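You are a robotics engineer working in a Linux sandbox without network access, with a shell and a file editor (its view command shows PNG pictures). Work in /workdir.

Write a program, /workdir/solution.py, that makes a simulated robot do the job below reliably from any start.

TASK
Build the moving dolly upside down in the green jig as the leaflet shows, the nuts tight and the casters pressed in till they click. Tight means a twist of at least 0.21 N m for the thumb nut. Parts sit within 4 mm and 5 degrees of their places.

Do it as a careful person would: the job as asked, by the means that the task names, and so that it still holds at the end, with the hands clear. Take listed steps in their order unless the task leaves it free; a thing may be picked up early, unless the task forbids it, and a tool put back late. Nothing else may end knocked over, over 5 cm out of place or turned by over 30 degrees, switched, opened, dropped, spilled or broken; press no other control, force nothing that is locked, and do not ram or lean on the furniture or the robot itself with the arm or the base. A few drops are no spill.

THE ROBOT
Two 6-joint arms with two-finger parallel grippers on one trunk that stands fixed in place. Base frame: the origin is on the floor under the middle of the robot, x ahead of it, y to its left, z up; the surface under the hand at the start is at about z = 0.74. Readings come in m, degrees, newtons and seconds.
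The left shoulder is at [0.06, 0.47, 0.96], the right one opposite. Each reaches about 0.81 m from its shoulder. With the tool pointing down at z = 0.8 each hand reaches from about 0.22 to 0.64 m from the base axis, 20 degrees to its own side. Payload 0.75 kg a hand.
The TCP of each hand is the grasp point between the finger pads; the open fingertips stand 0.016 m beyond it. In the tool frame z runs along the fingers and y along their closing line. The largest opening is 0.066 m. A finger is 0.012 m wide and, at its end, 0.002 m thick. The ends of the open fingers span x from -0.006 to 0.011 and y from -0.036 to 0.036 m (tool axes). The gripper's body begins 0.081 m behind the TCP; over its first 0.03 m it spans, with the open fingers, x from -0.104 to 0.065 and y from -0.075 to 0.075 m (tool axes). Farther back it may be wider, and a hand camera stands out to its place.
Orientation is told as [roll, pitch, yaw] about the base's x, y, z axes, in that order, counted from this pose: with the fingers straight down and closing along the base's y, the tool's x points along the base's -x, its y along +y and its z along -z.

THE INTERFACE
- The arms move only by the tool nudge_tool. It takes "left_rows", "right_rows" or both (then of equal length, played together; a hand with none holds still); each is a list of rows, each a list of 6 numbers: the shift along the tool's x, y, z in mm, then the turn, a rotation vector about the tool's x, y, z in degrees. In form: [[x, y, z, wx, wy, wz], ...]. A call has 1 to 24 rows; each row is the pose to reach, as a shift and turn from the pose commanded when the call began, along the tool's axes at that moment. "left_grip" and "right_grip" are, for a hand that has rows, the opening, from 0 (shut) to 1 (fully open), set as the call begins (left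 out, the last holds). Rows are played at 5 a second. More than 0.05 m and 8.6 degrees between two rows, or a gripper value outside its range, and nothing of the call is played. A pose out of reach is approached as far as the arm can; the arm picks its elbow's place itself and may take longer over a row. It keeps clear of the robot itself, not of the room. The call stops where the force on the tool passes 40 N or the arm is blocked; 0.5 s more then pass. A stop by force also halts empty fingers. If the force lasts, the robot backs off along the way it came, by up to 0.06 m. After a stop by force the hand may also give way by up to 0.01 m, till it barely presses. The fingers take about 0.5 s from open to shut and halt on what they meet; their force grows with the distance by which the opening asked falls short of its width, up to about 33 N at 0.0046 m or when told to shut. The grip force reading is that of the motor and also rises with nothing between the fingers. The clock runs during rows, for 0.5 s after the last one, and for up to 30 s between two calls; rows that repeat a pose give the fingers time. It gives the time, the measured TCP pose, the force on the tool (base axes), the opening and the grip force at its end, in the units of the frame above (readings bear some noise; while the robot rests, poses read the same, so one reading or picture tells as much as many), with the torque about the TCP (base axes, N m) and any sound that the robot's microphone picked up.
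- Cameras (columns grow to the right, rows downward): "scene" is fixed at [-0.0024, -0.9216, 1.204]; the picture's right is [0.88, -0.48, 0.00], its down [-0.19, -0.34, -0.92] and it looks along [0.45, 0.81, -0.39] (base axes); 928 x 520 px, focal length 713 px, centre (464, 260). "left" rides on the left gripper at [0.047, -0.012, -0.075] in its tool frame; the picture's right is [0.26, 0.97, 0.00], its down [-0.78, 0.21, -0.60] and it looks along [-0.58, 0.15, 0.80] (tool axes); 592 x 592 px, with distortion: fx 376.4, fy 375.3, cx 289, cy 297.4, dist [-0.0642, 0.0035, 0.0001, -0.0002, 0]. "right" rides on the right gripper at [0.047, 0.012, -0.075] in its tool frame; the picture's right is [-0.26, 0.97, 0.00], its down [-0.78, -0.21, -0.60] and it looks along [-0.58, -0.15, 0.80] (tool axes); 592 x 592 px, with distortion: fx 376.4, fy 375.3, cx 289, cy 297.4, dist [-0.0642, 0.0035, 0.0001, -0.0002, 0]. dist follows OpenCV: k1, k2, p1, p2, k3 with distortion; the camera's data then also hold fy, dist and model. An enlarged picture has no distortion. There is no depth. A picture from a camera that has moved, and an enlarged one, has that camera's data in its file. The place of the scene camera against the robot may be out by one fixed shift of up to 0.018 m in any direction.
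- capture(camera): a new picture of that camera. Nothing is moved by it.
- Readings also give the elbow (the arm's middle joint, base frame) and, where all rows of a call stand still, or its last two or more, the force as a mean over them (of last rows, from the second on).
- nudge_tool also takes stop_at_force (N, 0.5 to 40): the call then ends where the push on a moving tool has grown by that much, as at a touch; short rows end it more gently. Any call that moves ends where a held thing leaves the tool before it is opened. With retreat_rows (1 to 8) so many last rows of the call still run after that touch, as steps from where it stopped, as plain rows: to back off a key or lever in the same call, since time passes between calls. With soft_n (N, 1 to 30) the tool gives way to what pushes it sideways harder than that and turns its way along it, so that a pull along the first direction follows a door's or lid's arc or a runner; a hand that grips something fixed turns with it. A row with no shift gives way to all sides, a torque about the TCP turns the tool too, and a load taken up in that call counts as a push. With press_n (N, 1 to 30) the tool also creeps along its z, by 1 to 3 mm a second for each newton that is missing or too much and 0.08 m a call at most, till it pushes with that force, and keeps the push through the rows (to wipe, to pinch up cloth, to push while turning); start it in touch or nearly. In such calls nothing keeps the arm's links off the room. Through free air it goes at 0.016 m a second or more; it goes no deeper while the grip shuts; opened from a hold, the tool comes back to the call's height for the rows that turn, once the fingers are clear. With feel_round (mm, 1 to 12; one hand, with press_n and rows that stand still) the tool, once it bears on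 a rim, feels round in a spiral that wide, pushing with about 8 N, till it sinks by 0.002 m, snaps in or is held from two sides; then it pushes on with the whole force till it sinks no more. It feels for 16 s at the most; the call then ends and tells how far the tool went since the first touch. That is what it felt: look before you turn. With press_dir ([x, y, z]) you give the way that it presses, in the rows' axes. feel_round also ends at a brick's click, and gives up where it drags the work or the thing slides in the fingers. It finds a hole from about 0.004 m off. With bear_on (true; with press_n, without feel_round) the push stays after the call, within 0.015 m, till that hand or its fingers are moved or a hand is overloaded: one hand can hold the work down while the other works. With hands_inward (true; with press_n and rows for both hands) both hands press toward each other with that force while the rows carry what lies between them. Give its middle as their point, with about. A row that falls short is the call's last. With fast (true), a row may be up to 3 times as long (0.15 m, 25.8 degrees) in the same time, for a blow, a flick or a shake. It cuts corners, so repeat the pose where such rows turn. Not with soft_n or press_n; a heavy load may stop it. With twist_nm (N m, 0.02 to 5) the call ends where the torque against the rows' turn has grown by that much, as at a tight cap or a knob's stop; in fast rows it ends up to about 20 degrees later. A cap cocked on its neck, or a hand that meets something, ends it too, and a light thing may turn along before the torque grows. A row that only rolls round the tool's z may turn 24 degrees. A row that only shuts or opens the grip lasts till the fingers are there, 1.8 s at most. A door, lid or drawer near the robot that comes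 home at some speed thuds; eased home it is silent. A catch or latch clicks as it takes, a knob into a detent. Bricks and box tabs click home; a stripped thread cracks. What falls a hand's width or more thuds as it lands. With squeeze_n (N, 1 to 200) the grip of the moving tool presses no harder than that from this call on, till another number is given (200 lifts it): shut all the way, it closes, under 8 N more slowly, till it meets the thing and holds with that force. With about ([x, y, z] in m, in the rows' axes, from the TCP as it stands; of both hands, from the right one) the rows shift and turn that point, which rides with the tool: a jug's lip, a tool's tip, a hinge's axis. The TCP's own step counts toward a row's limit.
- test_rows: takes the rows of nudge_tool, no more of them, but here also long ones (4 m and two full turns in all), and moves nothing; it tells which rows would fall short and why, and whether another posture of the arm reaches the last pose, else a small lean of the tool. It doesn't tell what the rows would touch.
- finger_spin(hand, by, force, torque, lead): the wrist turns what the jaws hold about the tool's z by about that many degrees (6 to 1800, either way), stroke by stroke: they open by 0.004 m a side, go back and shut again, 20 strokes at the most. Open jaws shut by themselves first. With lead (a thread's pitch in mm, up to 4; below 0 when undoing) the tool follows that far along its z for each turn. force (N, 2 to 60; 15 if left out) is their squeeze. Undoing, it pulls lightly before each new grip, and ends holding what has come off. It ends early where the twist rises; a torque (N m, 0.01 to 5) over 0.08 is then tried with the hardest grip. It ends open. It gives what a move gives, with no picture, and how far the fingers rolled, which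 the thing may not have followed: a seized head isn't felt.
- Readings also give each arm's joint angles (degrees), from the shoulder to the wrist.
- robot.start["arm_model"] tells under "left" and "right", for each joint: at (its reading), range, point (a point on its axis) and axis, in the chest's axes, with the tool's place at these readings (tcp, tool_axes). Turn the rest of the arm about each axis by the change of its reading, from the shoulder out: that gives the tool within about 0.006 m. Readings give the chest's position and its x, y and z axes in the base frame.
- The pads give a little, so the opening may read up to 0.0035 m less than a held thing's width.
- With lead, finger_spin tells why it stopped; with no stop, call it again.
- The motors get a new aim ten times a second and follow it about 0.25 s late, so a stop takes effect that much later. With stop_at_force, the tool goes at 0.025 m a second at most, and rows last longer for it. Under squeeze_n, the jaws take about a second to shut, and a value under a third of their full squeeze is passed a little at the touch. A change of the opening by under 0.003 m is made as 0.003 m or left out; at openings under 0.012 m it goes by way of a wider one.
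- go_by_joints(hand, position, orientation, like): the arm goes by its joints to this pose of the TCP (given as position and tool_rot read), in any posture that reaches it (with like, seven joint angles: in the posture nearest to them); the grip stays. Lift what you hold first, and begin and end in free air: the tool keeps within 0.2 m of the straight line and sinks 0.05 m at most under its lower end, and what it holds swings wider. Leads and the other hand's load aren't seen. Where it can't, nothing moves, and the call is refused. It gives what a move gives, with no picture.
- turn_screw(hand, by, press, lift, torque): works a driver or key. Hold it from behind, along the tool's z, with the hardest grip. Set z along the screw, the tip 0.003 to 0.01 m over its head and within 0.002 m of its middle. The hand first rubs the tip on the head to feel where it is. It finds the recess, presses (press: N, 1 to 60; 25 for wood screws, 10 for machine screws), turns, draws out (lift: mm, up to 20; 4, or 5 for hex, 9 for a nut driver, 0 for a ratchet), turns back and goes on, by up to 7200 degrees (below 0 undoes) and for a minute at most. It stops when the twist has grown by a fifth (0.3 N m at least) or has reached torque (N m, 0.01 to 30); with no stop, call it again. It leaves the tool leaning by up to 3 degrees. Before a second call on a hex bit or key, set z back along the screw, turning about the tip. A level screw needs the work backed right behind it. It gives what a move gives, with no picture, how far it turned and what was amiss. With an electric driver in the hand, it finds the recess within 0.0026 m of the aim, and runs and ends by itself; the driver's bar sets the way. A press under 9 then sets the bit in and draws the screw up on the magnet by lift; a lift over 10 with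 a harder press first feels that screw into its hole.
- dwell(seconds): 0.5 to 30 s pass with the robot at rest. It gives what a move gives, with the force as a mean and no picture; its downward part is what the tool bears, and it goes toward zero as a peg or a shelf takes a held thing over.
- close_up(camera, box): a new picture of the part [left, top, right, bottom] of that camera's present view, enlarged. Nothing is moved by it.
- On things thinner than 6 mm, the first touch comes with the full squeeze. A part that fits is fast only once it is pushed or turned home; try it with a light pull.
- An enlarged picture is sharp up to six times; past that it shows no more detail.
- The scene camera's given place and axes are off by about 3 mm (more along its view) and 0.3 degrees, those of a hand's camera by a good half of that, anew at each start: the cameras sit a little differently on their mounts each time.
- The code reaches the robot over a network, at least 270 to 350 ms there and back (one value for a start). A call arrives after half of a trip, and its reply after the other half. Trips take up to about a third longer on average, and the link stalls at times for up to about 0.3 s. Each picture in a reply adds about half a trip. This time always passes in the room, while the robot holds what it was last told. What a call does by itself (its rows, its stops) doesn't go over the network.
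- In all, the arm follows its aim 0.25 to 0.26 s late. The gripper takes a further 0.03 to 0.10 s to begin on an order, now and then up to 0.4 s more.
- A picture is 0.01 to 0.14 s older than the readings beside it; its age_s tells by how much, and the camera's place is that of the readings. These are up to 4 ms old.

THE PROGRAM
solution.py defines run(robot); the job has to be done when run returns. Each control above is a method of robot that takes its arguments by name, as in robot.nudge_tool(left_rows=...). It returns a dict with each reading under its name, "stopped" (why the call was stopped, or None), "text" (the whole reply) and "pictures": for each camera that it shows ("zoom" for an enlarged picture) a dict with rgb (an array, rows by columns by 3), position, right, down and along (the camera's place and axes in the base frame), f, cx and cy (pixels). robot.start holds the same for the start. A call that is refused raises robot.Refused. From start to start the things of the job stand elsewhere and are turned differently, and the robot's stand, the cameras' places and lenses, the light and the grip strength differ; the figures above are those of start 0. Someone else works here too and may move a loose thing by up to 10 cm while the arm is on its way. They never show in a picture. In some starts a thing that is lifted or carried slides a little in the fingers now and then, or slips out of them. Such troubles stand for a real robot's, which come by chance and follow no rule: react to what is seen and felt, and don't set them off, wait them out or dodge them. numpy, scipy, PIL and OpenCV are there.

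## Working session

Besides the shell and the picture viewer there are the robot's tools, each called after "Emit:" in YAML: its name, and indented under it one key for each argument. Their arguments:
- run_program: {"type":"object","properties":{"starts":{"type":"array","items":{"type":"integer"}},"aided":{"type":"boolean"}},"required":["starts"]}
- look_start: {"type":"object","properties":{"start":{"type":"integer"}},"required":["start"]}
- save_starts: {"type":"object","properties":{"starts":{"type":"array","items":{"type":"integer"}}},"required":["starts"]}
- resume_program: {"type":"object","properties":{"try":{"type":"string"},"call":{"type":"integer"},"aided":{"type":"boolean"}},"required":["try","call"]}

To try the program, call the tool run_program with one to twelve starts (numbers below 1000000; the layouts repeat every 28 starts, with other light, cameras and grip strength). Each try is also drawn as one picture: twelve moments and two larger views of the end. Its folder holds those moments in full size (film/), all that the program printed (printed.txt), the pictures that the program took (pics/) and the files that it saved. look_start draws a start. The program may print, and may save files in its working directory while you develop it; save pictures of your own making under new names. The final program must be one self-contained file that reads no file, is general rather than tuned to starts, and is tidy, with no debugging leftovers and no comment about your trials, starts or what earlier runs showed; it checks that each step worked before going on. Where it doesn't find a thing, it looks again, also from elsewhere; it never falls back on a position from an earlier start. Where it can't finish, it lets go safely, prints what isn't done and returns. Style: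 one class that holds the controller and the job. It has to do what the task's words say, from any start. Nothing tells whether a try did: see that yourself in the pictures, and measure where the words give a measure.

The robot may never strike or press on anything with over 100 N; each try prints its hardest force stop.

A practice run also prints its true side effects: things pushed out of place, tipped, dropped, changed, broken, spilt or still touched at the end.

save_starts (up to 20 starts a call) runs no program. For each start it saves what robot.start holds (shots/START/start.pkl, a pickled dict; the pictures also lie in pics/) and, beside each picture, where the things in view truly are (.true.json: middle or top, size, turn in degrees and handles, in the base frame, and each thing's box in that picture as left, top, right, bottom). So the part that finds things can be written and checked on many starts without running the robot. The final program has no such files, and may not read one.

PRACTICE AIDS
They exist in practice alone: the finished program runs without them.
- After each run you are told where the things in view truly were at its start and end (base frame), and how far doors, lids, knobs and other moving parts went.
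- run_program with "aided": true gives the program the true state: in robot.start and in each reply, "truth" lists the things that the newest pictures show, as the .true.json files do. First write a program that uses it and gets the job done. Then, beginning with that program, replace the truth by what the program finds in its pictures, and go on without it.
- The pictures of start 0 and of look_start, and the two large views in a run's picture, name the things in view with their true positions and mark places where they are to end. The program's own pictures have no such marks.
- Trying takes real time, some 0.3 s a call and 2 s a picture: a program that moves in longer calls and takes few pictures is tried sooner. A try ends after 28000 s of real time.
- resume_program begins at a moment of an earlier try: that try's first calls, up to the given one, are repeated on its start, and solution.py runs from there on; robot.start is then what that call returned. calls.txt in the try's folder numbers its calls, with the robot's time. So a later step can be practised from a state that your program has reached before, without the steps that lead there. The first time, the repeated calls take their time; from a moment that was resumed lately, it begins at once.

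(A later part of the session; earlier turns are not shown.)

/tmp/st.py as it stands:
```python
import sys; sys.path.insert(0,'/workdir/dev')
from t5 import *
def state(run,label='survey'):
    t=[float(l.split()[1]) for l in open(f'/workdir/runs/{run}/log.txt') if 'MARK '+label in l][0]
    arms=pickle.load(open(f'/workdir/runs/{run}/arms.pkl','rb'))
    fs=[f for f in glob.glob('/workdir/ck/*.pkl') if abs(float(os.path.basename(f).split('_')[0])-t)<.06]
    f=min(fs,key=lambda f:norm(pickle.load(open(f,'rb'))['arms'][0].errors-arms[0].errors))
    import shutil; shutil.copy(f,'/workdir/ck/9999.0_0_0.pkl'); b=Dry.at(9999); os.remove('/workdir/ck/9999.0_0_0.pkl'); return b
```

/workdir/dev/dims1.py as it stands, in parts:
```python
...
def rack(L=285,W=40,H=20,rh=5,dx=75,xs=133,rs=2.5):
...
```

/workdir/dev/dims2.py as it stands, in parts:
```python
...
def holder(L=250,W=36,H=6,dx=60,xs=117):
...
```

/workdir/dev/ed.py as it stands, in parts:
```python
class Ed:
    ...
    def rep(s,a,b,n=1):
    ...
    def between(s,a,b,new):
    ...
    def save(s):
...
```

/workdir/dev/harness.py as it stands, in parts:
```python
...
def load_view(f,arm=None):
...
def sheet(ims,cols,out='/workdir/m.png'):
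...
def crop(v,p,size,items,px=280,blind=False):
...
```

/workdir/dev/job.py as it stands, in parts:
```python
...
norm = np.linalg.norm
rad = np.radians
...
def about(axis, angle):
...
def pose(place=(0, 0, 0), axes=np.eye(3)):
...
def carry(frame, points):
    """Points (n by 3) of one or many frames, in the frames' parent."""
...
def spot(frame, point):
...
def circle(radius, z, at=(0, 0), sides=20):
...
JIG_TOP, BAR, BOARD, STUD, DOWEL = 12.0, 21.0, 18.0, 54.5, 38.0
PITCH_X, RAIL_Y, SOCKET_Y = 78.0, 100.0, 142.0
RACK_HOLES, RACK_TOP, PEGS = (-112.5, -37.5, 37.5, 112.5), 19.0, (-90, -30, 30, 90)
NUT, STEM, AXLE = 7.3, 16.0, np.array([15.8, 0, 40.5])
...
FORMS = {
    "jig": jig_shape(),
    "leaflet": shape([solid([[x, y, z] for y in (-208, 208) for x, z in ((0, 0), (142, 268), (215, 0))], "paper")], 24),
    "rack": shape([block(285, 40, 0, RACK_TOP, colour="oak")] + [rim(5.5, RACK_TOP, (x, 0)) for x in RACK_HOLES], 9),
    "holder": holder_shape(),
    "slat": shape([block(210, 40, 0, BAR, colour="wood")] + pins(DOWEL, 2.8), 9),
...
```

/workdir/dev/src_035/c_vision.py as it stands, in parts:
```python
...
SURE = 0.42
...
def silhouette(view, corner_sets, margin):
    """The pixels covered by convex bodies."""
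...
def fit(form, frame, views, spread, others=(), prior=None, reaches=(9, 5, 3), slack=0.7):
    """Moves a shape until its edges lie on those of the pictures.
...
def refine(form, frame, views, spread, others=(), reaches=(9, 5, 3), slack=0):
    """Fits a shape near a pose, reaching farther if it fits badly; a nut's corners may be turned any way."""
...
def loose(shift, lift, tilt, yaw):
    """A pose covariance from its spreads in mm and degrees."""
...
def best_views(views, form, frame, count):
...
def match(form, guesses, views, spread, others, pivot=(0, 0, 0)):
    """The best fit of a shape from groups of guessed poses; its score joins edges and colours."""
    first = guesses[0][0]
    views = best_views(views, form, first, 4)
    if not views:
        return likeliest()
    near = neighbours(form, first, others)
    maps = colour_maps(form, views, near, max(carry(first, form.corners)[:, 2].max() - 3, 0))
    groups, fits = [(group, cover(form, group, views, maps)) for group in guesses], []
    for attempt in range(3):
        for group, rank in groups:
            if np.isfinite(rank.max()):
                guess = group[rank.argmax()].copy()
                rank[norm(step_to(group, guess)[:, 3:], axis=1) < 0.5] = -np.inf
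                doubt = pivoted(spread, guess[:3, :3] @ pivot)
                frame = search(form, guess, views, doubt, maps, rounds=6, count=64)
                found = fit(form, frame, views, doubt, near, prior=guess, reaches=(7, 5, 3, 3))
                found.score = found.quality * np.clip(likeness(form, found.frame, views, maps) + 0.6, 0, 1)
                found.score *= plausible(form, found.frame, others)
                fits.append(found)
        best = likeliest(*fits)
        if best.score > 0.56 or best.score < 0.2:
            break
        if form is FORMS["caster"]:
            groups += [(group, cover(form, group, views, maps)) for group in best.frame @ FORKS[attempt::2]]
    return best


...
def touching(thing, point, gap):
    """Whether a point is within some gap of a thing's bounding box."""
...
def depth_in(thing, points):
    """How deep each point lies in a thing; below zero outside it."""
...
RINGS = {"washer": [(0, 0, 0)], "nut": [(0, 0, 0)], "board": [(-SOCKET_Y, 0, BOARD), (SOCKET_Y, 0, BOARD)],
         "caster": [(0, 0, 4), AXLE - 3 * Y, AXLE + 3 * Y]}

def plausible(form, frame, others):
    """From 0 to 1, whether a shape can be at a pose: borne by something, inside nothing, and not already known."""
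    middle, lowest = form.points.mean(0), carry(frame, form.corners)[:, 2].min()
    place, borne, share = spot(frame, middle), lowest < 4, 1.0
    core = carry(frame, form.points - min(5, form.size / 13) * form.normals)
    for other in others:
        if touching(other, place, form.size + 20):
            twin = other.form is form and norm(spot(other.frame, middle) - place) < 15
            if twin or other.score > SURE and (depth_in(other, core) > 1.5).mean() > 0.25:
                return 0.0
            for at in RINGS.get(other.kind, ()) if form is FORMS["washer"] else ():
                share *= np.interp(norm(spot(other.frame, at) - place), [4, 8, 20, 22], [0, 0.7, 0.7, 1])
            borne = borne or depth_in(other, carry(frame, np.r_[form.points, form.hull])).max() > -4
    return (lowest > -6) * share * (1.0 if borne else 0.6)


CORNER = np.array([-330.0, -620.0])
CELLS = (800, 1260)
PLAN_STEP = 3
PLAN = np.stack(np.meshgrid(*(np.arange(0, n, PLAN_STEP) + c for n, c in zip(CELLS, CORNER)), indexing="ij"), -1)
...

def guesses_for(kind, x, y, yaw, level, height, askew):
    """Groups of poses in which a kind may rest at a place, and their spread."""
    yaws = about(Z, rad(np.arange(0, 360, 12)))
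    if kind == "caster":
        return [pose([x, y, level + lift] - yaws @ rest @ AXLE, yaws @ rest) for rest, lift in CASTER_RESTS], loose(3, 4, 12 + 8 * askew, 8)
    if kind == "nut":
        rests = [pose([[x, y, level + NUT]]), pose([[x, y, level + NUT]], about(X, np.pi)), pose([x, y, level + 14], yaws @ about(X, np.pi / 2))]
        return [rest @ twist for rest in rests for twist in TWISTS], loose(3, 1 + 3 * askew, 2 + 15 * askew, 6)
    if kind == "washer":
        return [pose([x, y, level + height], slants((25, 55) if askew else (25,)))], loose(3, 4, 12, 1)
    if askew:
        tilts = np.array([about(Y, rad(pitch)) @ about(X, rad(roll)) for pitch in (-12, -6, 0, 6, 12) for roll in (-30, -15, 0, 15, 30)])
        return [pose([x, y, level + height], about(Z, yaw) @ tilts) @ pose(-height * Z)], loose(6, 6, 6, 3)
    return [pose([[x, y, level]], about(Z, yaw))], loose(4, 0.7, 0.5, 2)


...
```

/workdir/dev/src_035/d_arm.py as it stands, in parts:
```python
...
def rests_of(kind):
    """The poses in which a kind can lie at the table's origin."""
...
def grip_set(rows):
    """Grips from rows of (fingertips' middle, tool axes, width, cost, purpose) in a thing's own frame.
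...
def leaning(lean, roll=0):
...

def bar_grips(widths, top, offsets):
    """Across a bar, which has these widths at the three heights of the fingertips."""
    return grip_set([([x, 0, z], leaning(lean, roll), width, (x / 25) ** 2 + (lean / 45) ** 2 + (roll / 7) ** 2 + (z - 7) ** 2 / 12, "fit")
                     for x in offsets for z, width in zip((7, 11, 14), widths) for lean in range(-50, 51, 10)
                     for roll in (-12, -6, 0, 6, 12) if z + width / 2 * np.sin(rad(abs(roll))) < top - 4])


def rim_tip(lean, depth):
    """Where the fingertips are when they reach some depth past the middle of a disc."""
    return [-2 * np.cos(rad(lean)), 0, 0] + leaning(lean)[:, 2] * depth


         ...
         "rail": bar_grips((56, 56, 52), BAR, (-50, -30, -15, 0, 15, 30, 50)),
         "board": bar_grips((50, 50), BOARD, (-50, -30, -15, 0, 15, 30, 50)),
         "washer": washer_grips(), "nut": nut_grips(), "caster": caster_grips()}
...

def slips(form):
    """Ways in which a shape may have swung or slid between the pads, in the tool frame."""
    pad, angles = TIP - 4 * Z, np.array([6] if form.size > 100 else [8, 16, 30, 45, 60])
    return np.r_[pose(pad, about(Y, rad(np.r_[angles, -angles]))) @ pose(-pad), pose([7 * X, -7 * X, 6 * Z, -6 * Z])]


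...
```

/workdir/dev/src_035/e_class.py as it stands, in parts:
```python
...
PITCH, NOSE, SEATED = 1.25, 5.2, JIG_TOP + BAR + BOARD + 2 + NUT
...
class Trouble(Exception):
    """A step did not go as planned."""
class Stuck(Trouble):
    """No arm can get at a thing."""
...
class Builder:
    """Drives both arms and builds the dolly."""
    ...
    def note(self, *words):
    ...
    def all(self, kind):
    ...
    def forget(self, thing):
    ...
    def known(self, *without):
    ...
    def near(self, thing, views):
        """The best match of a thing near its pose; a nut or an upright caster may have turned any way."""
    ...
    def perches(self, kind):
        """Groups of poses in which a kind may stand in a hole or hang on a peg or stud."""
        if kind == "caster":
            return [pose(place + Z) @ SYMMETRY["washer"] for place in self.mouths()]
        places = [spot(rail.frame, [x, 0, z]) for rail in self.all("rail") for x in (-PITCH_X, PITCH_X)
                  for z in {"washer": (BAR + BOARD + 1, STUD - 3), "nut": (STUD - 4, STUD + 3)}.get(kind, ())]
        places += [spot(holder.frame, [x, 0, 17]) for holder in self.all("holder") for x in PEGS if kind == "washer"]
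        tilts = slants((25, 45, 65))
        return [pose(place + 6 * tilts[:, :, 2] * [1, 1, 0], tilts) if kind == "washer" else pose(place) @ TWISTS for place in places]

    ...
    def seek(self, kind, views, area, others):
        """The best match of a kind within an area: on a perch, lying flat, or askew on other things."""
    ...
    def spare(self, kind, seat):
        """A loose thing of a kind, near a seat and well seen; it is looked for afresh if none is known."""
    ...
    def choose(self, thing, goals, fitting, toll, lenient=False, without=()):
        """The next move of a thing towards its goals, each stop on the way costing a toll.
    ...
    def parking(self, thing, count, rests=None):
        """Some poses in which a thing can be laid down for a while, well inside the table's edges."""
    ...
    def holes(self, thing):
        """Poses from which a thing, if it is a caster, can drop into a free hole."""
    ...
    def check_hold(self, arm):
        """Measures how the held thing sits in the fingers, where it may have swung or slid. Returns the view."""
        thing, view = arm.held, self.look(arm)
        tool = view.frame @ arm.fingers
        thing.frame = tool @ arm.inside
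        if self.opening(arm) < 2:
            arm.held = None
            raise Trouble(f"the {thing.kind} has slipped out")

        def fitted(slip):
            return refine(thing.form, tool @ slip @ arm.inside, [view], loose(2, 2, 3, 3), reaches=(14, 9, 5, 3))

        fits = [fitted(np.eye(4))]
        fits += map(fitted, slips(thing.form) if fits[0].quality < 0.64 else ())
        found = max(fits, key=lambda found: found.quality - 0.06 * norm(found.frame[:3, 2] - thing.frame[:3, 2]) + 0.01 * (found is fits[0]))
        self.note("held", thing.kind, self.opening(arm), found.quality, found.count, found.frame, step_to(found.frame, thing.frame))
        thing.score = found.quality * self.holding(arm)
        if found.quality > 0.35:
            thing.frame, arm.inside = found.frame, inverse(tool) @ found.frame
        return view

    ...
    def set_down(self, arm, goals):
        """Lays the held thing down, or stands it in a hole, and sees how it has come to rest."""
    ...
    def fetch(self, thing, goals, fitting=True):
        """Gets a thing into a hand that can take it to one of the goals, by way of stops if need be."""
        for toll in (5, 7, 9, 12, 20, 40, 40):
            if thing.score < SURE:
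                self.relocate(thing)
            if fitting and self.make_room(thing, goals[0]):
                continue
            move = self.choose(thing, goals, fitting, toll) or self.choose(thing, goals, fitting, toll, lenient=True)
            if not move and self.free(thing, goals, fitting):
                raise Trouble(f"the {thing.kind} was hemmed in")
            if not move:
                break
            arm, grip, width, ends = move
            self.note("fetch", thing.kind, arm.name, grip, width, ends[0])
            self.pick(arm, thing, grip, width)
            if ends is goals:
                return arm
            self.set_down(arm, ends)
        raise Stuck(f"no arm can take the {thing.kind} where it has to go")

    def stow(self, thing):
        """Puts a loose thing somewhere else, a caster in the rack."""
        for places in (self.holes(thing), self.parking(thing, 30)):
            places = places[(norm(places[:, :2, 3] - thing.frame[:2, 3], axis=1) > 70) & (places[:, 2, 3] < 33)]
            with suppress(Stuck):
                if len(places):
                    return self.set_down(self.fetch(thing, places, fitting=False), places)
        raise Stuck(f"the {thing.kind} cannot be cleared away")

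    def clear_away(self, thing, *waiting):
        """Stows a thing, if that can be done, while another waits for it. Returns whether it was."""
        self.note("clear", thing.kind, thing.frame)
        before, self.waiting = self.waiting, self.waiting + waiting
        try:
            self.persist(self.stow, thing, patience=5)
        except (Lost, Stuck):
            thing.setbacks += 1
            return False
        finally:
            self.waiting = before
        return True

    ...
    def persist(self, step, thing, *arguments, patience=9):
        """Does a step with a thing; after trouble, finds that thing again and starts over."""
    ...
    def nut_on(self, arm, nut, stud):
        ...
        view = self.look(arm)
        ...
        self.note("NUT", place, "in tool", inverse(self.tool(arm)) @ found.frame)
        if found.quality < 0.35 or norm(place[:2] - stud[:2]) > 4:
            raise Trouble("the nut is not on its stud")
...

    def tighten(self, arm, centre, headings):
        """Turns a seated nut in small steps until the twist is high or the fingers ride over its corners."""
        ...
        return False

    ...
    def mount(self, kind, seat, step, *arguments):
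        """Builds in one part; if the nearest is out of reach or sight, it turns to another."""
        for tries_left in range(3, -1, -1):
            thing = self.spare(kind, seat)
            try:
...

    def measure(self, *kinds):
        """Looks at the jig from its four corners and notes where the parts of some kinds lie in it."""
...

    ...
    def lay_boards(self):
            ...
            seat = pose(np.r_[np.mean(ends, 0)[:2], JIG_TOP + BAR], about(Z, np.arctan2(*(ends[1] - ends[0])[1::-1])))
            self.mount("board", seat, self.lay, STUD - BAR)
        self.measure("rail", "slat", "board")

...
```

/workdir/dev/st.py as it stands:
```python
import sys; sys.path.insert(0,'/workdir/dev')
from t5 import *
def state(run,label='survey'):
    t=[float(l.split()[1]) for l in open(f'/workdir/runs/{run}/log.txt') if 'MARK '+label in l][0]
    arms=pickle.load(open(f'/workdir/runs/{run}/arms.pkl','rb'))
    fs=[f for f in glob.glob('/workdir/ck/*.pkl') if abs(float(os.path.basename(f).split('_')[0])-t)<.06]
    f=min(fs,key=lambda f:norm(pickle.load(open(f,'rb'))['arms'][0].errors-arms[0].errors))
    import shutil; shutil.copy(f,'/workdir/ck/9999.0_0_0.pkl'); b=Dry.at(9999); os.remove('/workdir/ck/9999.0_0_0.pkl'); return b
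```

View /workdir/m.png

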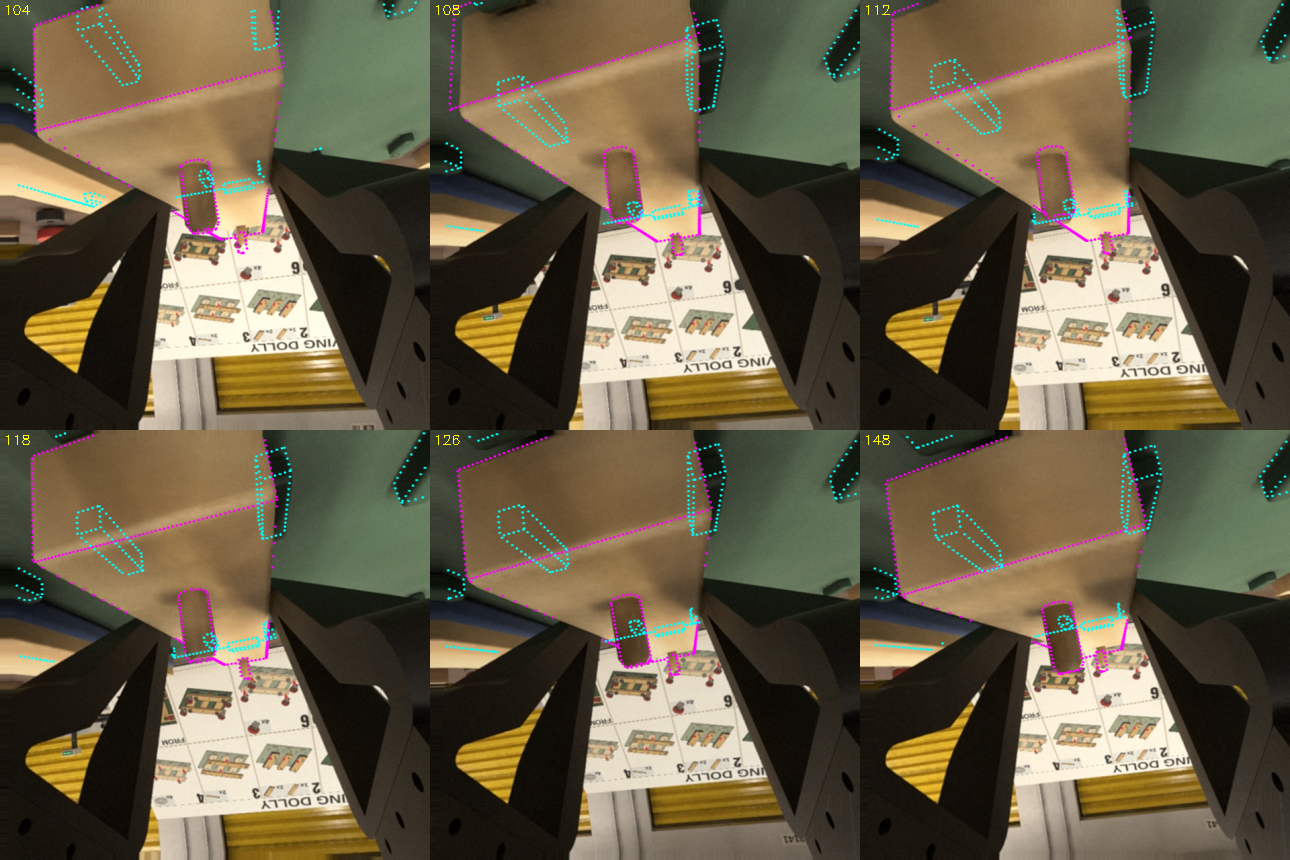

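```bash
cd /workdir/dev; cat ed.py; cat > /tmp/e.py <<'E'
from ed import *
c=Ed('c_vision.py')
c.between('def plausible(form, frame, others):','CORNER = np.array','''def plausible(form, frame, others):
    """From 0 to 1, whether a shape can be at a pose: steadily borne, inside nothing, and not already known."""
    middle, points = form.points.mean(0), carry(frame, np.r_[form.points, form.hull])
    place, borne, share = spot(frame, middle), points[:, 2] < 4, 1.0
    core = carry(frame, form.points - min(5, form.size / 13) * form.normals)
    for other in others:
        if touching(other, place, form.size + 20):
            twin = other.form is form and norm(spot(other.frame, middle) - place) < 15
            if twin or other.score > SURE and (depth_in(other, core) > 1.5).mean() > 0.25:
                return 0.0
            for at in RINGS.get(other.kind, ()) if form is FORMS["washer"] else ():
                share *= np.interp(norm(spot(other.frame, at) - place), [4, 8, 20, 22], [0, 0.7, 0.7, 1])
            borne |= depth_in(other, points) > -4
    footing = ((points[borne] - place) @ circle(1, 0).T).max(0, initial=-np.inf).min()
    return (points[:, 2].min() > -6) * share * (1.0 if footing > (-3 if form.size > 100 else -form.size) else 0.6)


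''')
c.rep('''def guesses_for(kind,''','''def rolled(kind, angles):
    """The poses of a bar that lies over the table's origin, rolled about its length by some angles."""
    form, axes = FORMS[kind], about(X, rad(angles))
    return pose(-np.c_[(axes @ form.points.mean(0))[:, :2], (axes[:, 2] @ form.corners.T).min(1)], axes)


def guesses_for(kind,''')
c.rep('''        return [pose([x, y, level + height], about(Z, yaw) @ tilts) @ pose(-height * Z)], loose(6, 6, 6, 3)
''','''        beds = pose([x, y, 0], about(Z, yaw)) @ pose([[0, aside, lift] for aside in (-12, 0, 12) for lift in (0, JIG_TOP)])
        toppled = beds @ rolled(kind, [90, -90, 130, -130])[:, None]
        return [pose([x, y, level + height], about(Z, yaw) @ tilts) @ pose(-height * Z), *toppled], loose(6, 6, 6, 3)
''')
c.rep("found = fit(form, frame, views, doubt, near, prior=guess, reaches=(7, 5, 3, 3))","found = fit(form, frame, views, doubt, near, prior=guess, reaches=(14,) * int(form.size > 100) + (7, 5, 3, 3))")
c.save()
d=Ed('d_arm.py')
d.between('def bar_grips(','def rim_tip(','''def bar_grips(widths, top, offsets, pinned=True):
    """Across a bar of these widths at the fingertips' three heights, by its faces where it has toppled, or by a pin."""
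    rows = [([x, 0, z], leaning(lean, roll), width, (x / 25) ** 2 + (lean / 45) ** 2 + (roll / 7) ** 2 + (z - 7) ** 2 / 12 + 2 * (lean < -35), "fit")
            for x in offsets for z, width in zip((7, 11, 14), widths) for lean in range(-50, 51, 10)
            for roll in (-12, -6, 0, 6, 12) if z + width / 2 * np.sin(rad(abs(roll))) < top - 4]
    rows += [([x, widths[0] / 2 - 12, top / 2], about(X, -np.pi / 2) @ leaning(lean), top, (x / 25) ** 2 + (lean / 45) ** 2, "turn")
             for x in (-40, 0, 40) for lean in range(-45, 46, 15)]
    rows += [([PITCH_X, 0, top + 10] + 4 * axes[:, 2], axes, 7.5, 14, "turn")
             for lean in (-45, -30, 30, 45) for axes in about(Z, rad(np.arange(0, 360, 30))) @ leaning(lean) if pinned]
    return grip_set(rows)


''')
d.rep('bar_grips((50, 50), BOARD, (-50, -30, -15, 0, 15, 30, 50)),','bar_grips((50, 50), BOARD, (-50, -30, -15, 0, 15, 30, 50), pinned=False),')
d.rep('''def slips(form):''','''SLIDES = pose(np.outer([-7, 7, -14, 14], X))


def slips(form):''')
d.save()
e=Ed('e_class.py')
e.between('''        def fitted(slip):''','''        self.note("held",''','''        def fitted(frame):
            return refine(thing.form, frame, [view], loose(2, 2, 3, 3), reaches=(14, 9, 5, 3))

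        fits = [fitted(thing.frame)]
        fits += map(fitted, tool @ slips(thing.form) @ arm.inside if fits[0].quality < 0.64 else ())
        fits += map(fitted, thing.frame @ SLIDES if thing.form.size > 100 else ())
        found = max(fits, key=lambda found: found.quality - 0.06 * norm(found.frame[:3, 2] - thing.frame[:3, 2]) + 0.02 * (found is fits[0]))
''')
e.rep('''        places += [spot(holder.frame, [x, 0, 17]) for holder in self.all("holder") for x in PEGS if kind == "washer"]
''','''        places += [spot(holder.frame, [x + aside, 0, z]) for holder in self.all("holder") if kind == "washer"
                   for aside, z in ((0, 17), (-15, 12), (15, 12)) for x in PEGS]
''')
e.rep('''            move = self.choose(thing, goals, fitting, toll) or''','''            if thing.form.size > 100 and thing.frame[2, 2] < 0.5 and goals[0, 2, 2] > 0.9:
                self.roll_back(thing)
                continue
            move = self.choose(thing, goals, fitting, toll) or''')
e.between('    def stow(self, thing):','    def clear_away(','''    def put(self, thing, places):
        if not len(places):
            raise Stuck(f"there is no room for the {thing.kind}")
        self.set_down(self.fetch(thing, places, fitting=False), places)

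    def roll_back(self, bar):
        """Sets a toppled bar down on its edge, so that it tips back onto its underside."""
        self.put(bar, self.parking(bar, 40, (rests_of(bar.kind)[:, None] @ rolled(bar.kind, [45, -45])).reshape(-1, 4, 4)))

    def stow(self, thing):
        """Puts a loose thing somewhere else, a caster in the rack."""
        for places in (self.holes(thing), self.parking(thing, 30)):
            with suppress(Stuck):
                return self.put(thing, places[(norm(places[:, :2, 3] - thing.frame[:2, 3], axis=1) > 70) & (places[:, 2, 3] < 33)])
        raise Stuck(f"the {thing.kind} cannot be cleared away")

''')
e.between('''        if found.quality < 0.35 or norm(place[:2] - stud[:2]) > 4:''','''    def tighten(''','''        if found.quality < 0.35 or min(norm(seen[:2] - stud[:2]) for seen in (place, nut.frame[:3, 3])) > 4.5:
            raise Trouble("the nut is not on its stud")
        height = np.clip(place[2], SEATED, stud[2] + NUT - NOSE)
        return nut.frame[:3, 3].copy(), height

''')
e.between('''            thing = self.spare(kind, seat)''','''    def measure(''','''            thing = None
            try:
                thing = self.spare(kind, seat)
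                self.persist(step, thing, seat, *arguments)
                return self.note("DONE", kind)
            except (Lost, Stuck):
                if not tries_left:
                    raise
                if thing:
                    thing.setbacks += 1

''')
e.rep('''            self.mount("board", seat, self.lay, STUD - BAR)
        self.measure("rail", "slat", "board")''','''            self.mount("board", seat, self.lay, STUD - BAR)
            self.measure("rail", "slat", "board")''')
e.save()
E
PYTHONPATH=. python3 /tmp/e.py; cd ..; python3 dev/mk.py; cat > /tmp/a.py <<'E'
import sys; sys.path.insert(0,'dev')
from st import *
def real(b):
    b.near=lambda *a:Builder.near(b,*a); return b
def V(run,a,z,b):
    out=[load_view(f) for f in sorted(glob.glob(f'runs/{run}/v*.pkl')) if a<=int(f[-8:-4])<=z]
    for v in out: v.backdrop=silhouette(v,[carry(t.frame,t.form.corners) for t in b.all('leaflet')],0)
    return out
b=state('035_start34'); r=min(b.all('rail'),key=lambda t:t.frame[1,3]); r.frame=r.home=pose([0,-100,12]); c=b.all('slat')[0]
k=min(b.all('caster'),key=lambda t:norm(t.frame[:2,3]-[-82,-160])); k.frame=pose([41,-320,20])
ims=[]
for a,z,rad_ in ((130,138,130),(130,152,260),(153,159,999),(130,186,999)):
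    v=V('035_start34',a,z,b); t0=time.process_time()
    f=b.seek('slat',v,b.area&(norm(PLAN-[-7,-124],axis=2)<rad_),b.known(c)); print(time.process_time()-t0)
    ims.append(crop(best_views(v,c.form,f.frame,1)[0],f.frame[:3,3],280,[(c.form,f.frame)],330))
b=state('035_start52'); r=min(b.all('rail'),key=lambda t:t.frame[1,3]); r.frame=r.home=pose([0,-100,12]); c=b.all('slat')[0]
for a,z in ((90,99),(100,107),(147,154)):
    f=b.seek('slat',V('035_start52',a,z,b),b.area&(norm(PLAN-[168,2],axis=2)<130),b.known(c))
c.frame=P('185.6 64.6 0 | 0 0 90.9')
m=b.choose(c,pose([[0,0,12]]),True,5); print(m[0].name,fmt(m[1]),m[2],fmt(m[3][0]))
b=state('035_start43','lay_boards'); 
for w in b.all('washer'): b.forget(w)
for a,z in((1,40),(403,431)): f=b.seek('washer',V('035_start43',a,z,b),b.area&(norm(PLAN-[52,-417],axis=2)<14),b.known())
sheet(ims,4)
E
python3 /tmp/a.py
```

```text
class Ed:
    def __init__(s,f): s.p='/workdir/dev/src/'+f; s.s=open(s.p).read()
    def rep(s,a,b,n=1):
        assert s.s.count(a)==n,(a,s.s.count(a)); s.s=s.s.replace(a,b); return s
    def between(s,a,b,new):
        i=s.s.index(a); j=s.s.index(b,i) if b else len(s.s); s.s=s.s[:i]+new+s.s[j:]; return s
    def save(s):
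        open(s.p,'w').write(s.s); import subprocess; subprocess.run(['python3','/workdir/dev/mk.py'])
  0 c6 seek slat 0.76 <-7.7 -257.0 19.9 | 89.2 0.8 -4.2>
4.86898231
  0 c10 seek slat 0.77 <-8.0 -257.1 19.4 | -89.3 -0.7 175.8>
4.364884763
  0 c14 seek slat 0.77 <-9.3 -257.0 19.5 | 89.6 0.1 -3.9>
3.3665569150000003
  0 c22 seek slat 0.36 <-8.9 294.8 36.7 | -131.6 0.6 -2.6>
7.872826783000001
  0 c23 seek slat 0.76 <185.8 64.6 -0.8 | -0.2 -0.1 90.8>
  0 c24 seek slat 0.75 <185.6 64.1 -0.7 | -0.3 -0.2 90.9>
  0 c24 seek slat 0.74 <185.2 64.1 -0.3 | -0.2 -0.1 90.9>
  0 c25 plans inf 19.01 False 0
right <-78.0 10.6 37.4 | -180.0 -45.0 -90.0> 7.5 <16.8 -230.5 0.0 | 0.0 0.0 0.0>
  0 c26 seek washer 0.61 <51.7 -417.6 12.8 | 10.6 16.6 6.7>
  0 c26 seek washer 0.62 <51.9 -417.7 13.0 | 10.7 16.6 8.8>
```

View /workdir/m.png

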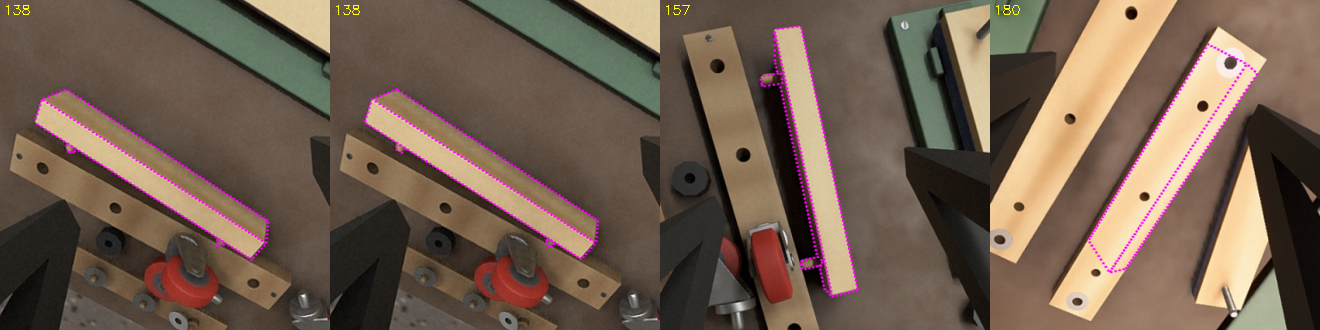

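```bash
cd /workdir; ls; ls dev dev/src; wc -l dev/src/*.py; cat solution.py
```

```text
cal.pkl
ck
dev
m.png
m1.png
m2.png
m_1.png
m_10.png
m_7.png
m_8.png
pics
runs
shots
solution.py
start0
dev:
__pycache__
an1.py
an2.py
an3.py
an4.py
an5.py
an6.py
an7.py
an8.py
base0.py
cast0.py
cast1.py
cast2.py
ck.py
col1.py
ctx.sh
det1.py
det2.py
det3.py
det4.py
dims1.py
dims2.py
disc.py
disc2.py
disc3.py
dry.py
dry2.py
ed.py
fing.py
fing2.py
fing3.py
fing4.py
harness.py
hold1.py
hold2.py
hold3.py
hold4.py
jit.py
jit2.py
job.py
kin.py
leaf0.py
leaf1.py
lg
mk.py
mont.py
ov.py
plan0.py
plot.py
recal.py
show.py
sm
sol_bars.py
sol_casters.py
sol_full.py
src
src_032
src_034
src_035
src_bak1
st.py
stiff.py
t1.py
t2.py
t3.py
t4.py
t5.py
t6.py
t7.py
t8.py
taps.py
taps2.py
trk0.py
u.py
vs.py
why.py

dev/src:
a_geometry.py
b_parts.py
c_vision.py
d_arm.py
e_class.py
   169 dev/src/a_geometry.py
    82 dev/src/b_parts.py
   501 dev/src/c_vision.py
   356 dev/src/d_arm.py
  1118 dev/src/e_class.py
  2226 total
import sys; sys.path.insert(0,'/workdir/dev')
from harness import *
def run(robot):
    b,resumed=Dev.open(robot)
    def marked(name):
        f=getattr(type(b),name)
        def g(s):
            if name=='survey' and resumed: return
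            f(s); s.mark(name)
        setattr(type(b),name,g)
    for n in 'survey lay_bars lay_boards lay_washers screw_nuts press_casters'.split(): marked(n)
    try: b.build()
    except Timeout: print('dev timeout')
    except Exception: traceback.print_exc(file=b.f) if hasattr(b,'f') else traceback.print_exc(); print('exception')
    finally: b.dump()
```

```bash
cd /workdir; cat dev/mk.py; cat dev/harness.py; cat dev/dry.py; cat dev/st.py
```

```text
import glob
open('/workdir/dev/job.py','w').write(''.join(open(f).read() for f in sorted(glob.glob('/workdir/dev/src/[a-z]_*.py'))))
import os
os.environ.setdefault('OPENBLAS_NUM_THREADS','1')
import sys,pickle,time,traceback
import job
from job import *
np.set_printoptions(precision=2,suppress=True,linewidth=200)
def fmt(w):
    if isinstance(w,(float,np.floating)): return '%.2f'%w
    if isinstance(w,np.ndarray):
        if w.shape==(4,4): return '<%.1f %.1f %.1f | %.1f %.1f %.1f>'%(*w[:3,3],*Rotation.from_matrix(w[:3,:3]).as_euler('xyz',degrees=True))
        if w.shape==(6,): return '[%.1f %.1f %.1f | %.2f %.2f %.2f]'%(*w[:3],*np.degrees(w[3:]))
    return str(w)
class Timeout(Exception): pass
class Dev(Builder):
    limit=3100
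    def __init__(s,robot):
        s.f=open('log.txt','w',buffering=1); s.n=0; s.t0=time.process_time(); s.calls=[]
        super().__init__(robot)
    def note(s,*w): print('%4d %6.1f c%.0f'%(s.n,s.reading['t'],time.process_time()-s.t0),*[fmt(x) for x in w],file=s.f)
    def call(s,control,**k):
        if s.reading['t']>s.limit: raise Timeout()
        r=super().call(control,**k); s.n+=1
        s.calls.append((s.n,control,k,{a:b for a,b in r.items() if a!='pictures'}))
        for l in r.get('text','').split('\n'):
            if control!='capture' and not l.startswith(('t:','left_','right_','chest','left joints','right joints','stops so far')) and l.strip(): s.note('  >>',control,l[:300])
        return r
    def send(s,arm,commands,grip=None,**k):
        r=super().send(arm,commands,grip,**k); s.moves=getattr(s,'moves',[]); s.moves.append((s.n,arm.name,np.array(commands),s.joints(arm))); return r
    def look(s,arm):
        v=super().look(arm); v.n=s.n
        pickle.dump(dict(jpg=cv2.imencode('.png',v.rgb)[1],joints=v.joints,opening=v.opening,arm=v.arm,frame=v.frame,focal=v.focal,fingers=arm.fingers,table=v.table),open('v%04d.pkl'%s.n,'wb'))
        return v
    def mark(s,label):
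        st={k:v for k,v in vars(s).items() if k not in('robot','f','calls','rooms','reading','t0')}
        os.makedirs('/workdir/ck',exist_ok=True)
        pickle.dump(st,open('/workdir/ck/%s.pkl'%s.key(s.reading),'wb')); s.note('MARK',label,'call',s.n); print('MARK',label,s.n) if s.loud else 0
    loud=False
    @staticmethod
    def key(r): return '%.1f_%.2f_%.2f'%(r['t'],r['left_position'][0],r['right_position'][1])
    @classmethod
    def open(c,robot):
        import glob
        if robot.start['t']<1: return c(robot),False
        s=c.__new__(c); s.robot=robot; s.reading=robot.start; s.f=open('log.txt','w',buffering=1); s.t0=time.process_time(); s.calls=[]; s.rooms=[]; s.waiting=()
        def d(f):
            t,a,b=map(float,os.path.basename(f)[:-4].split('_')); return abs(t-robot.start['t'])+300*abs(a-robot.start['left_position'][0])+300*abs(b-robot.start['right_position'][1])
        f=min(glob.glob('/workdir/ck/*.pkl'),key=d); vars(s).update(pickle.load(open(f,'rb'))); s.note('resumed',f,d(f))
        for t in s.things:
            if t.kind in FORMS: t.form=FORMS[t.kind]
            t.setbacks=getattr(t,'setbacks',0)
        return s,True
    def dump(s):
        pickle.dump(s.calls,open('calls.pkl','wb')); pickle.dump(s.arms,open('arms.pkl','wb')); pickle.dump(getattr(s,'moves',[]),open('moves.pkl','wb'))
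def load_view(f,arm=None):
    d=pickle.load(open(f,'rb')); rgb=cv2.imdecode(d['jpg'],1)
    if not hasattr(load_view,'out'):
        load_view.out=develop(pickle.load(open('/workdir/shots/0/start.pkl','rb'))['pictures']['right']).outside
    v=SimpleNamespace(rgb=rgb,tone=np.uint8(cv2.GaussianBlur(15.7*np.sqrt(rgb.astype(np.float32)+8),(0,0),0.6)),focal=d['focal'],lens=np.array([[d['focal'],0,320],[0,d['focal'],320],[0,0,1]]),outside=load_view.out,backdrop=False,odds={},frame=d['frame'],joints=d['joints'],opening=d['opening'],arm=d['arm'],n=int(f[-8:-4]))
    a=arm or SimpleNamespace(fingers=d['fingers'])
    bodies=[part(side,v.opening) for part in (finger_blade,finger_root) for side in (-1,1)]
    v.blind=v.outside|silhouette(seen_from(v,inverse(a.fingers)),[b.corners for b in bodies],4)
    if arm: v.frame=camera_frame(arm,v.joints)
    v.table=d.get('table',table_colour(v))
    if v.table is None: v.table=np.log([135,115,100])
    return v
def overlay(v,items,scale=1,crop=None,blind=True):
    im=v.rgb.copy()
    if blind: im[v.blind]=im[v.blind]//2+np.uint8([0,0,60])
    x0=y0=0
    if crop is not None:
        x0,y0,w=[int(c) for c in crop]; im=cv2.warpAffine(im,np.float32([[1,0,-x0],[0,1,-y0]]),(w,w))
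    im=cv2.resize(im,None,fx=scale,fy=scale,interpolation=cv2.INTER_CUBIC if scale>=1 else cv2.INTER_AREA)
    for k,(form,frame) in enumerate(items):
        for p in outline(v,form,frame,step=max(1.5,4/scale)).pixels:
            cv2.circle(im,tuple(int(x) for x in((p-[x0,y0]+.5)*scale-.5)*16),10,(255,0,255) if k%2==0 else (0,255,255),-1,cv2.LINE_AA,4)
    if hasattr(v,'n'): cv2.putText(im,str(v.n),(3,14),0,.45,(255,255,0))
    return im
def sheet(ims,cols,out='/workdir/m.png'):
    h=max(i.shape[0] for i in ims); w=max(i.shape[1] for i in ims); S=np.zeros((h*((len(ims)+cols-1)//cols),w*min(cols,len(ims)),3),np.uint8)
    for k,i in enumerate(ims): S[k//cols*h:k//cols*h+i.shape[0],k%cols*w:k%cols*w+i.shape[1]]=i if i.ndim==3 else i[...,None]
    cv2.imwrite(out,S[...,::-1])
def sharp(form,frame,v,others=(),sig=1.0):
    o=outline(v,form,frame,others,2.5); off,w=nearby_edges(v,o,4)
    return np.array([(w*np.exp(-off**2/2/sig**2)).max(1,initial=0).sum(),len(off)])
def tune(make,par,views,frames,keys,spread,steps=(1,.5,.25),others=None,priors=None):
    par=dict(par); others=others or [()]*len(views); priors=priors or list(frames)
    for st in steps:
        form=make(**par); frames=[fit(form,T,[v],spread,o,prior=P,reaches=(5,3),slack=0).frame for v,T,o,P in zip(views,frames,others,priors)]
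        for k in keys:
            def sc(x):
                form=make(**{**par,k:x}); s=sum(sharp(form,T,v,o,max(1,st*1.5)) for v,T,o in zip(views,frames,others)); return s[0]/s[1]**.7
            xs=par[k]+st*np.array([0,-1,1,-2,2]); S=[sc(x) for x in xs]; par[k]=round(float(xs[np.argmax(S)]),2)
        print(par,round(max(S),3),flush=True)
    return par,frames
def tune2(make,par,groups,keys,spread,reaches=(8,6,4,3,3),slack=.5):
    """groups: list of [frame, prior, views, others]; make returns list of parts"""
    par=dict(par); P=len(keys)
    def pts(par): return np.vstack([p.corners if p.planes is not None else p.edges[:,:3] for p in make(**par)])
    for reach in reaches:
        form=shape(make(**par),10); C=pts(par); dC=np.stack([(pts({**par,k:par[k]+.01})-C)/.01 for k in keys],-1)
        E=form.edges; ia=norm(E[:,None,:3]-C,axis=2).argmin(1); ib=norm(E[:,None,3:6]-C,axis=2).argmin(1)
        H=np.eye(P)*1.0; g=np.zeros(P); Q=[]
        for G in groups:
            f=fit(form,G[0],G[2],spread,G[3],prior=G[1],reaches=(reach,),slack=slack); G[0]=T=f.frame; Q.append(f.quality)
            n=P+6+2*len(G[2]); h=np.zeros((n,n)); b=np.zeros(n); h[P:P+6,P:P+6]=4*inverse(spread); b[P:P+6]=h[P:P+6,P:P+6]@step_to(G[1],T)
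            for k,v in enumerate(G[2]):
                h[P+6+2*k:P+8+2*k,P+6+2*k:P+8+2*k]=np.eye(2)*4/(slack*v.focal/norm(v.frame[:3,3]-T[:3,3])+1e-3)**2
                o=outline(v,form,T,G[3],2.5)
                if len(o.points)<5: continue
                off,w=nearby_edges(v,o,reach+2); w=w*np.exp(-.5*(off/(reach/2.2))**2); W=w.sum(1); r=(w*off).sum(1)/(W+1e-9); W=W/(W+.15)
                run=E[:,3:6]-E[:,:3]; s=np.clip(((o.points[:,None]-E[:,:3])*run).sum(2)/(run*run).sum(1),0,1); e=norm(E[:,:3]+s[...,None]*run-o.points[:,None],axis=2).argmin(1); s=s[np.arange(len(e)),e][:,None,None]
                wd=carry(T,o.points); rate=((project(v,wd+.01*np.eye(3)[:,None])-o.pixels)*o.across).sum(2).T*100
                J=np.zeros((len(e),n)); J[:,:P]=np.einsum('ni,nip->np',rate@T[:3,:3],(1-s)*dC[ia[e]]+s*dC[ib[e]]); J[:,P:P+6]=np.c_[rate,np.cross(wd-T[:3,3],rate)]; J[:,P+6+2*k:P+8+2*k]=o.across
                h+=J.T@(J*W[:,None]); b+=J.T@(W*r)
            S=h[:P,P:]@inverse(h[P:,P:]); H+=h[:P,:P]-S@h[P:,:P]; g+=b[:P]-S@b[P:]
        d=np.linalg.solve(H,g)*1.3
        for k,x in zip(keys,d): par[k]=round(float(par[k]+x),2)
    print({k:par[k] for k in keys},'q',np.round(Q,2),flush=True)
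    return par
def run_views(run):
    arms={x.name:x for x in pickle.load(open(f'/workdir/runs/{run}/arms.pkl','rb'))}
    import glob
    return [load_view(f,arms[pickle.load(open(f,'rb'))['arm']]) for f in sorted(glob.glob(f'/workdir/runs/{run}/v*.pkl'))]
def truth(n,off=(445,-77,740)):
    import json,glob
    seen={}
    for f in glob.glob(f'/workdir/shots/{n%28}/pics/*.true.json'):
        for t in json.load(open(f))['things']: seen[tuple(t['centre'])]=SimpleNamespace(name=t['name'],p=np.array(t['centre'])*1000-off,yaw=t['yaw'],tilt=t['tilt'])
    return list(seen.values())
def near_views(V,p,dmax=330,r=0):
    return [v for v in V if norm(v.frame[:3,3]-p)<dmax and (p-v.frame[:3,3])@v.frame[:3,2]>30 and (np.abs(project(v,p)-320)<290+r).all() and (r or not lookup(v.blind,project(v,p)))]
def crop(v,p,size,items,px=280,blind=False):
    w=size*v.focal/((p-v.frame[:3,3])@v.frame[:3,2]); c=project(v,p); w=max(int(w),8); return overlay(v,items,px/w,(c[0]-w/2,c[1]-w/2,w),blind)
class Dry(Builder):
    """planning-only dry run from a checkpoint"""
    loud=True
    @classmethod
    def at(c,t):
        import glob
        f=min(glob.glob('/workdir/ck/*.pkl'),key=lambda f:abs(float(os.path.basename(f).split('_')[0])-t))
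        b=c.__new__(c); vars(b).update(pickle.load(open(f,'rb'))); b.rooms=[]; b.waiting=(); b.clock=0; b.reading={'right_gripper_force':0,'left_gripper_force':0,'t':0}
        for a in b.arms: a.q=a.aim; a.open=66
        for t in b.things:
            if t.kind in FORMS: t.form=FORMS[t.kind]
            t.setbacks=getattr(t,'setbacks',0)
        b.withdraw=lambda arm:None
        if not b.all('pedestal'): b.add('pedestal', pose(b.right.shoulder + b.right.errors[:3]), shape([block(220, 2000, -300, -35)], 200))
        return b
    def note(s,*w):
        if s.loud and w[0] not in('follow','closed','over','held','press','bring','tap','measured'): print('  %.0f c%.0f'%(s.clock,time.process_time()),*map(fmt,w))
    def mark(s,l): s.note('MARK',l)
    def dump(s): pass
    def joints(s,arm): return arm.q
    def opening(s,arm): return arm.width if arm.held else arm.open
    def anchor(s,arm): pass
    def send(s,arm,commands,grip=None,**k):
        arm.q=arm.aim; s.clock+=0.2*len(commands)+1
        if grip is not None: arm.open=grip
        return {'stopped':None,'text':'snap','right_ft_force':[0],'left_ft_force':[0]}
    def look(s,arm): s.clock+=.6; return SimpleNamespace(frame=camera_frame(arm,arm.q),focal=376,blind=np.zeros((640,640),bool))
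    def refit(s,thing,views,spread,reaches=0): return SimpleNamespace(frame=thing.frame,quality=.8,count=100)
    def offset(s,*a): return np.eye(4)
    def relocate(s,thing): thing.score=.8
    def check_hold(s,arm): arm.held.frame=s.tool(arm)@arm.inside; arm.held.score=.7; return s.look(arm)
    def near(s,t,views): return SimpleNamespace(frame=t.frame,score=.8)
    def confirm(s,arm,thing,seat): thing.frame=seat
    def locate(s,kind,last=None): return SimpleNamespace(frame=pose([94.5-60*3*(len(s.all(kind))%2),-414.4,16.5]) if kind=='washer' else pose([150,-150,FORMS[kind].corners[:,2].max()]),score=.8)
    def nut_on(s,arm,nut,stud): return np.r_[stud[:2],nut.frame[2,3]],nut.frame[2,3]
    def tighten(s,*a): return True
    def stroke(s,arm,centre,*a,**k): r=super().stroke(arm,centre,*a,**k); r['stopped']=centre[2]<60.6; return r
import sys; sys.path.insert(0,'/workdir/dev'); sys.path.insert(0,'/workdir')
import harness,solution
b=harness.Dry.at(float(sys.argv[1])); harness.Dev.open=classmethod(lambda c,r:(b,True)); solution.run(None)
import resource; print("Maximum res",resource.getrusage(0).ru_maxrss/1000)
import sys; sys.path.insert(0,'/workdir/dev')
from t5 import *
def state(run,label='survey'):
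    t=[float(l.split()[1]) for l in open(f'/workdir/runs/{run}/log.txt') if 'MARK '+label in l][0]
    arms=pickle.load(open(f'/workdir/runs/{run}/arms.pkl','rb'))
    fs=[f for f in glob.glob('/workdir/ck/*.pkl') if abs(float(os.path.basename(f).split('_')[0])-t)<.06]
    f=min(fs,key=lambda f:norm(pickle.load(open(f,'rb'))['arms'][0].errors-arms[0].errors))
    import shutil; shutil.copy(f,'/workdir/ck/9999.0_0_0.pkl'); b=Dry.at(9999); os.remove('/workdir/ck/9999.0_0_0.pkl'); return b
```

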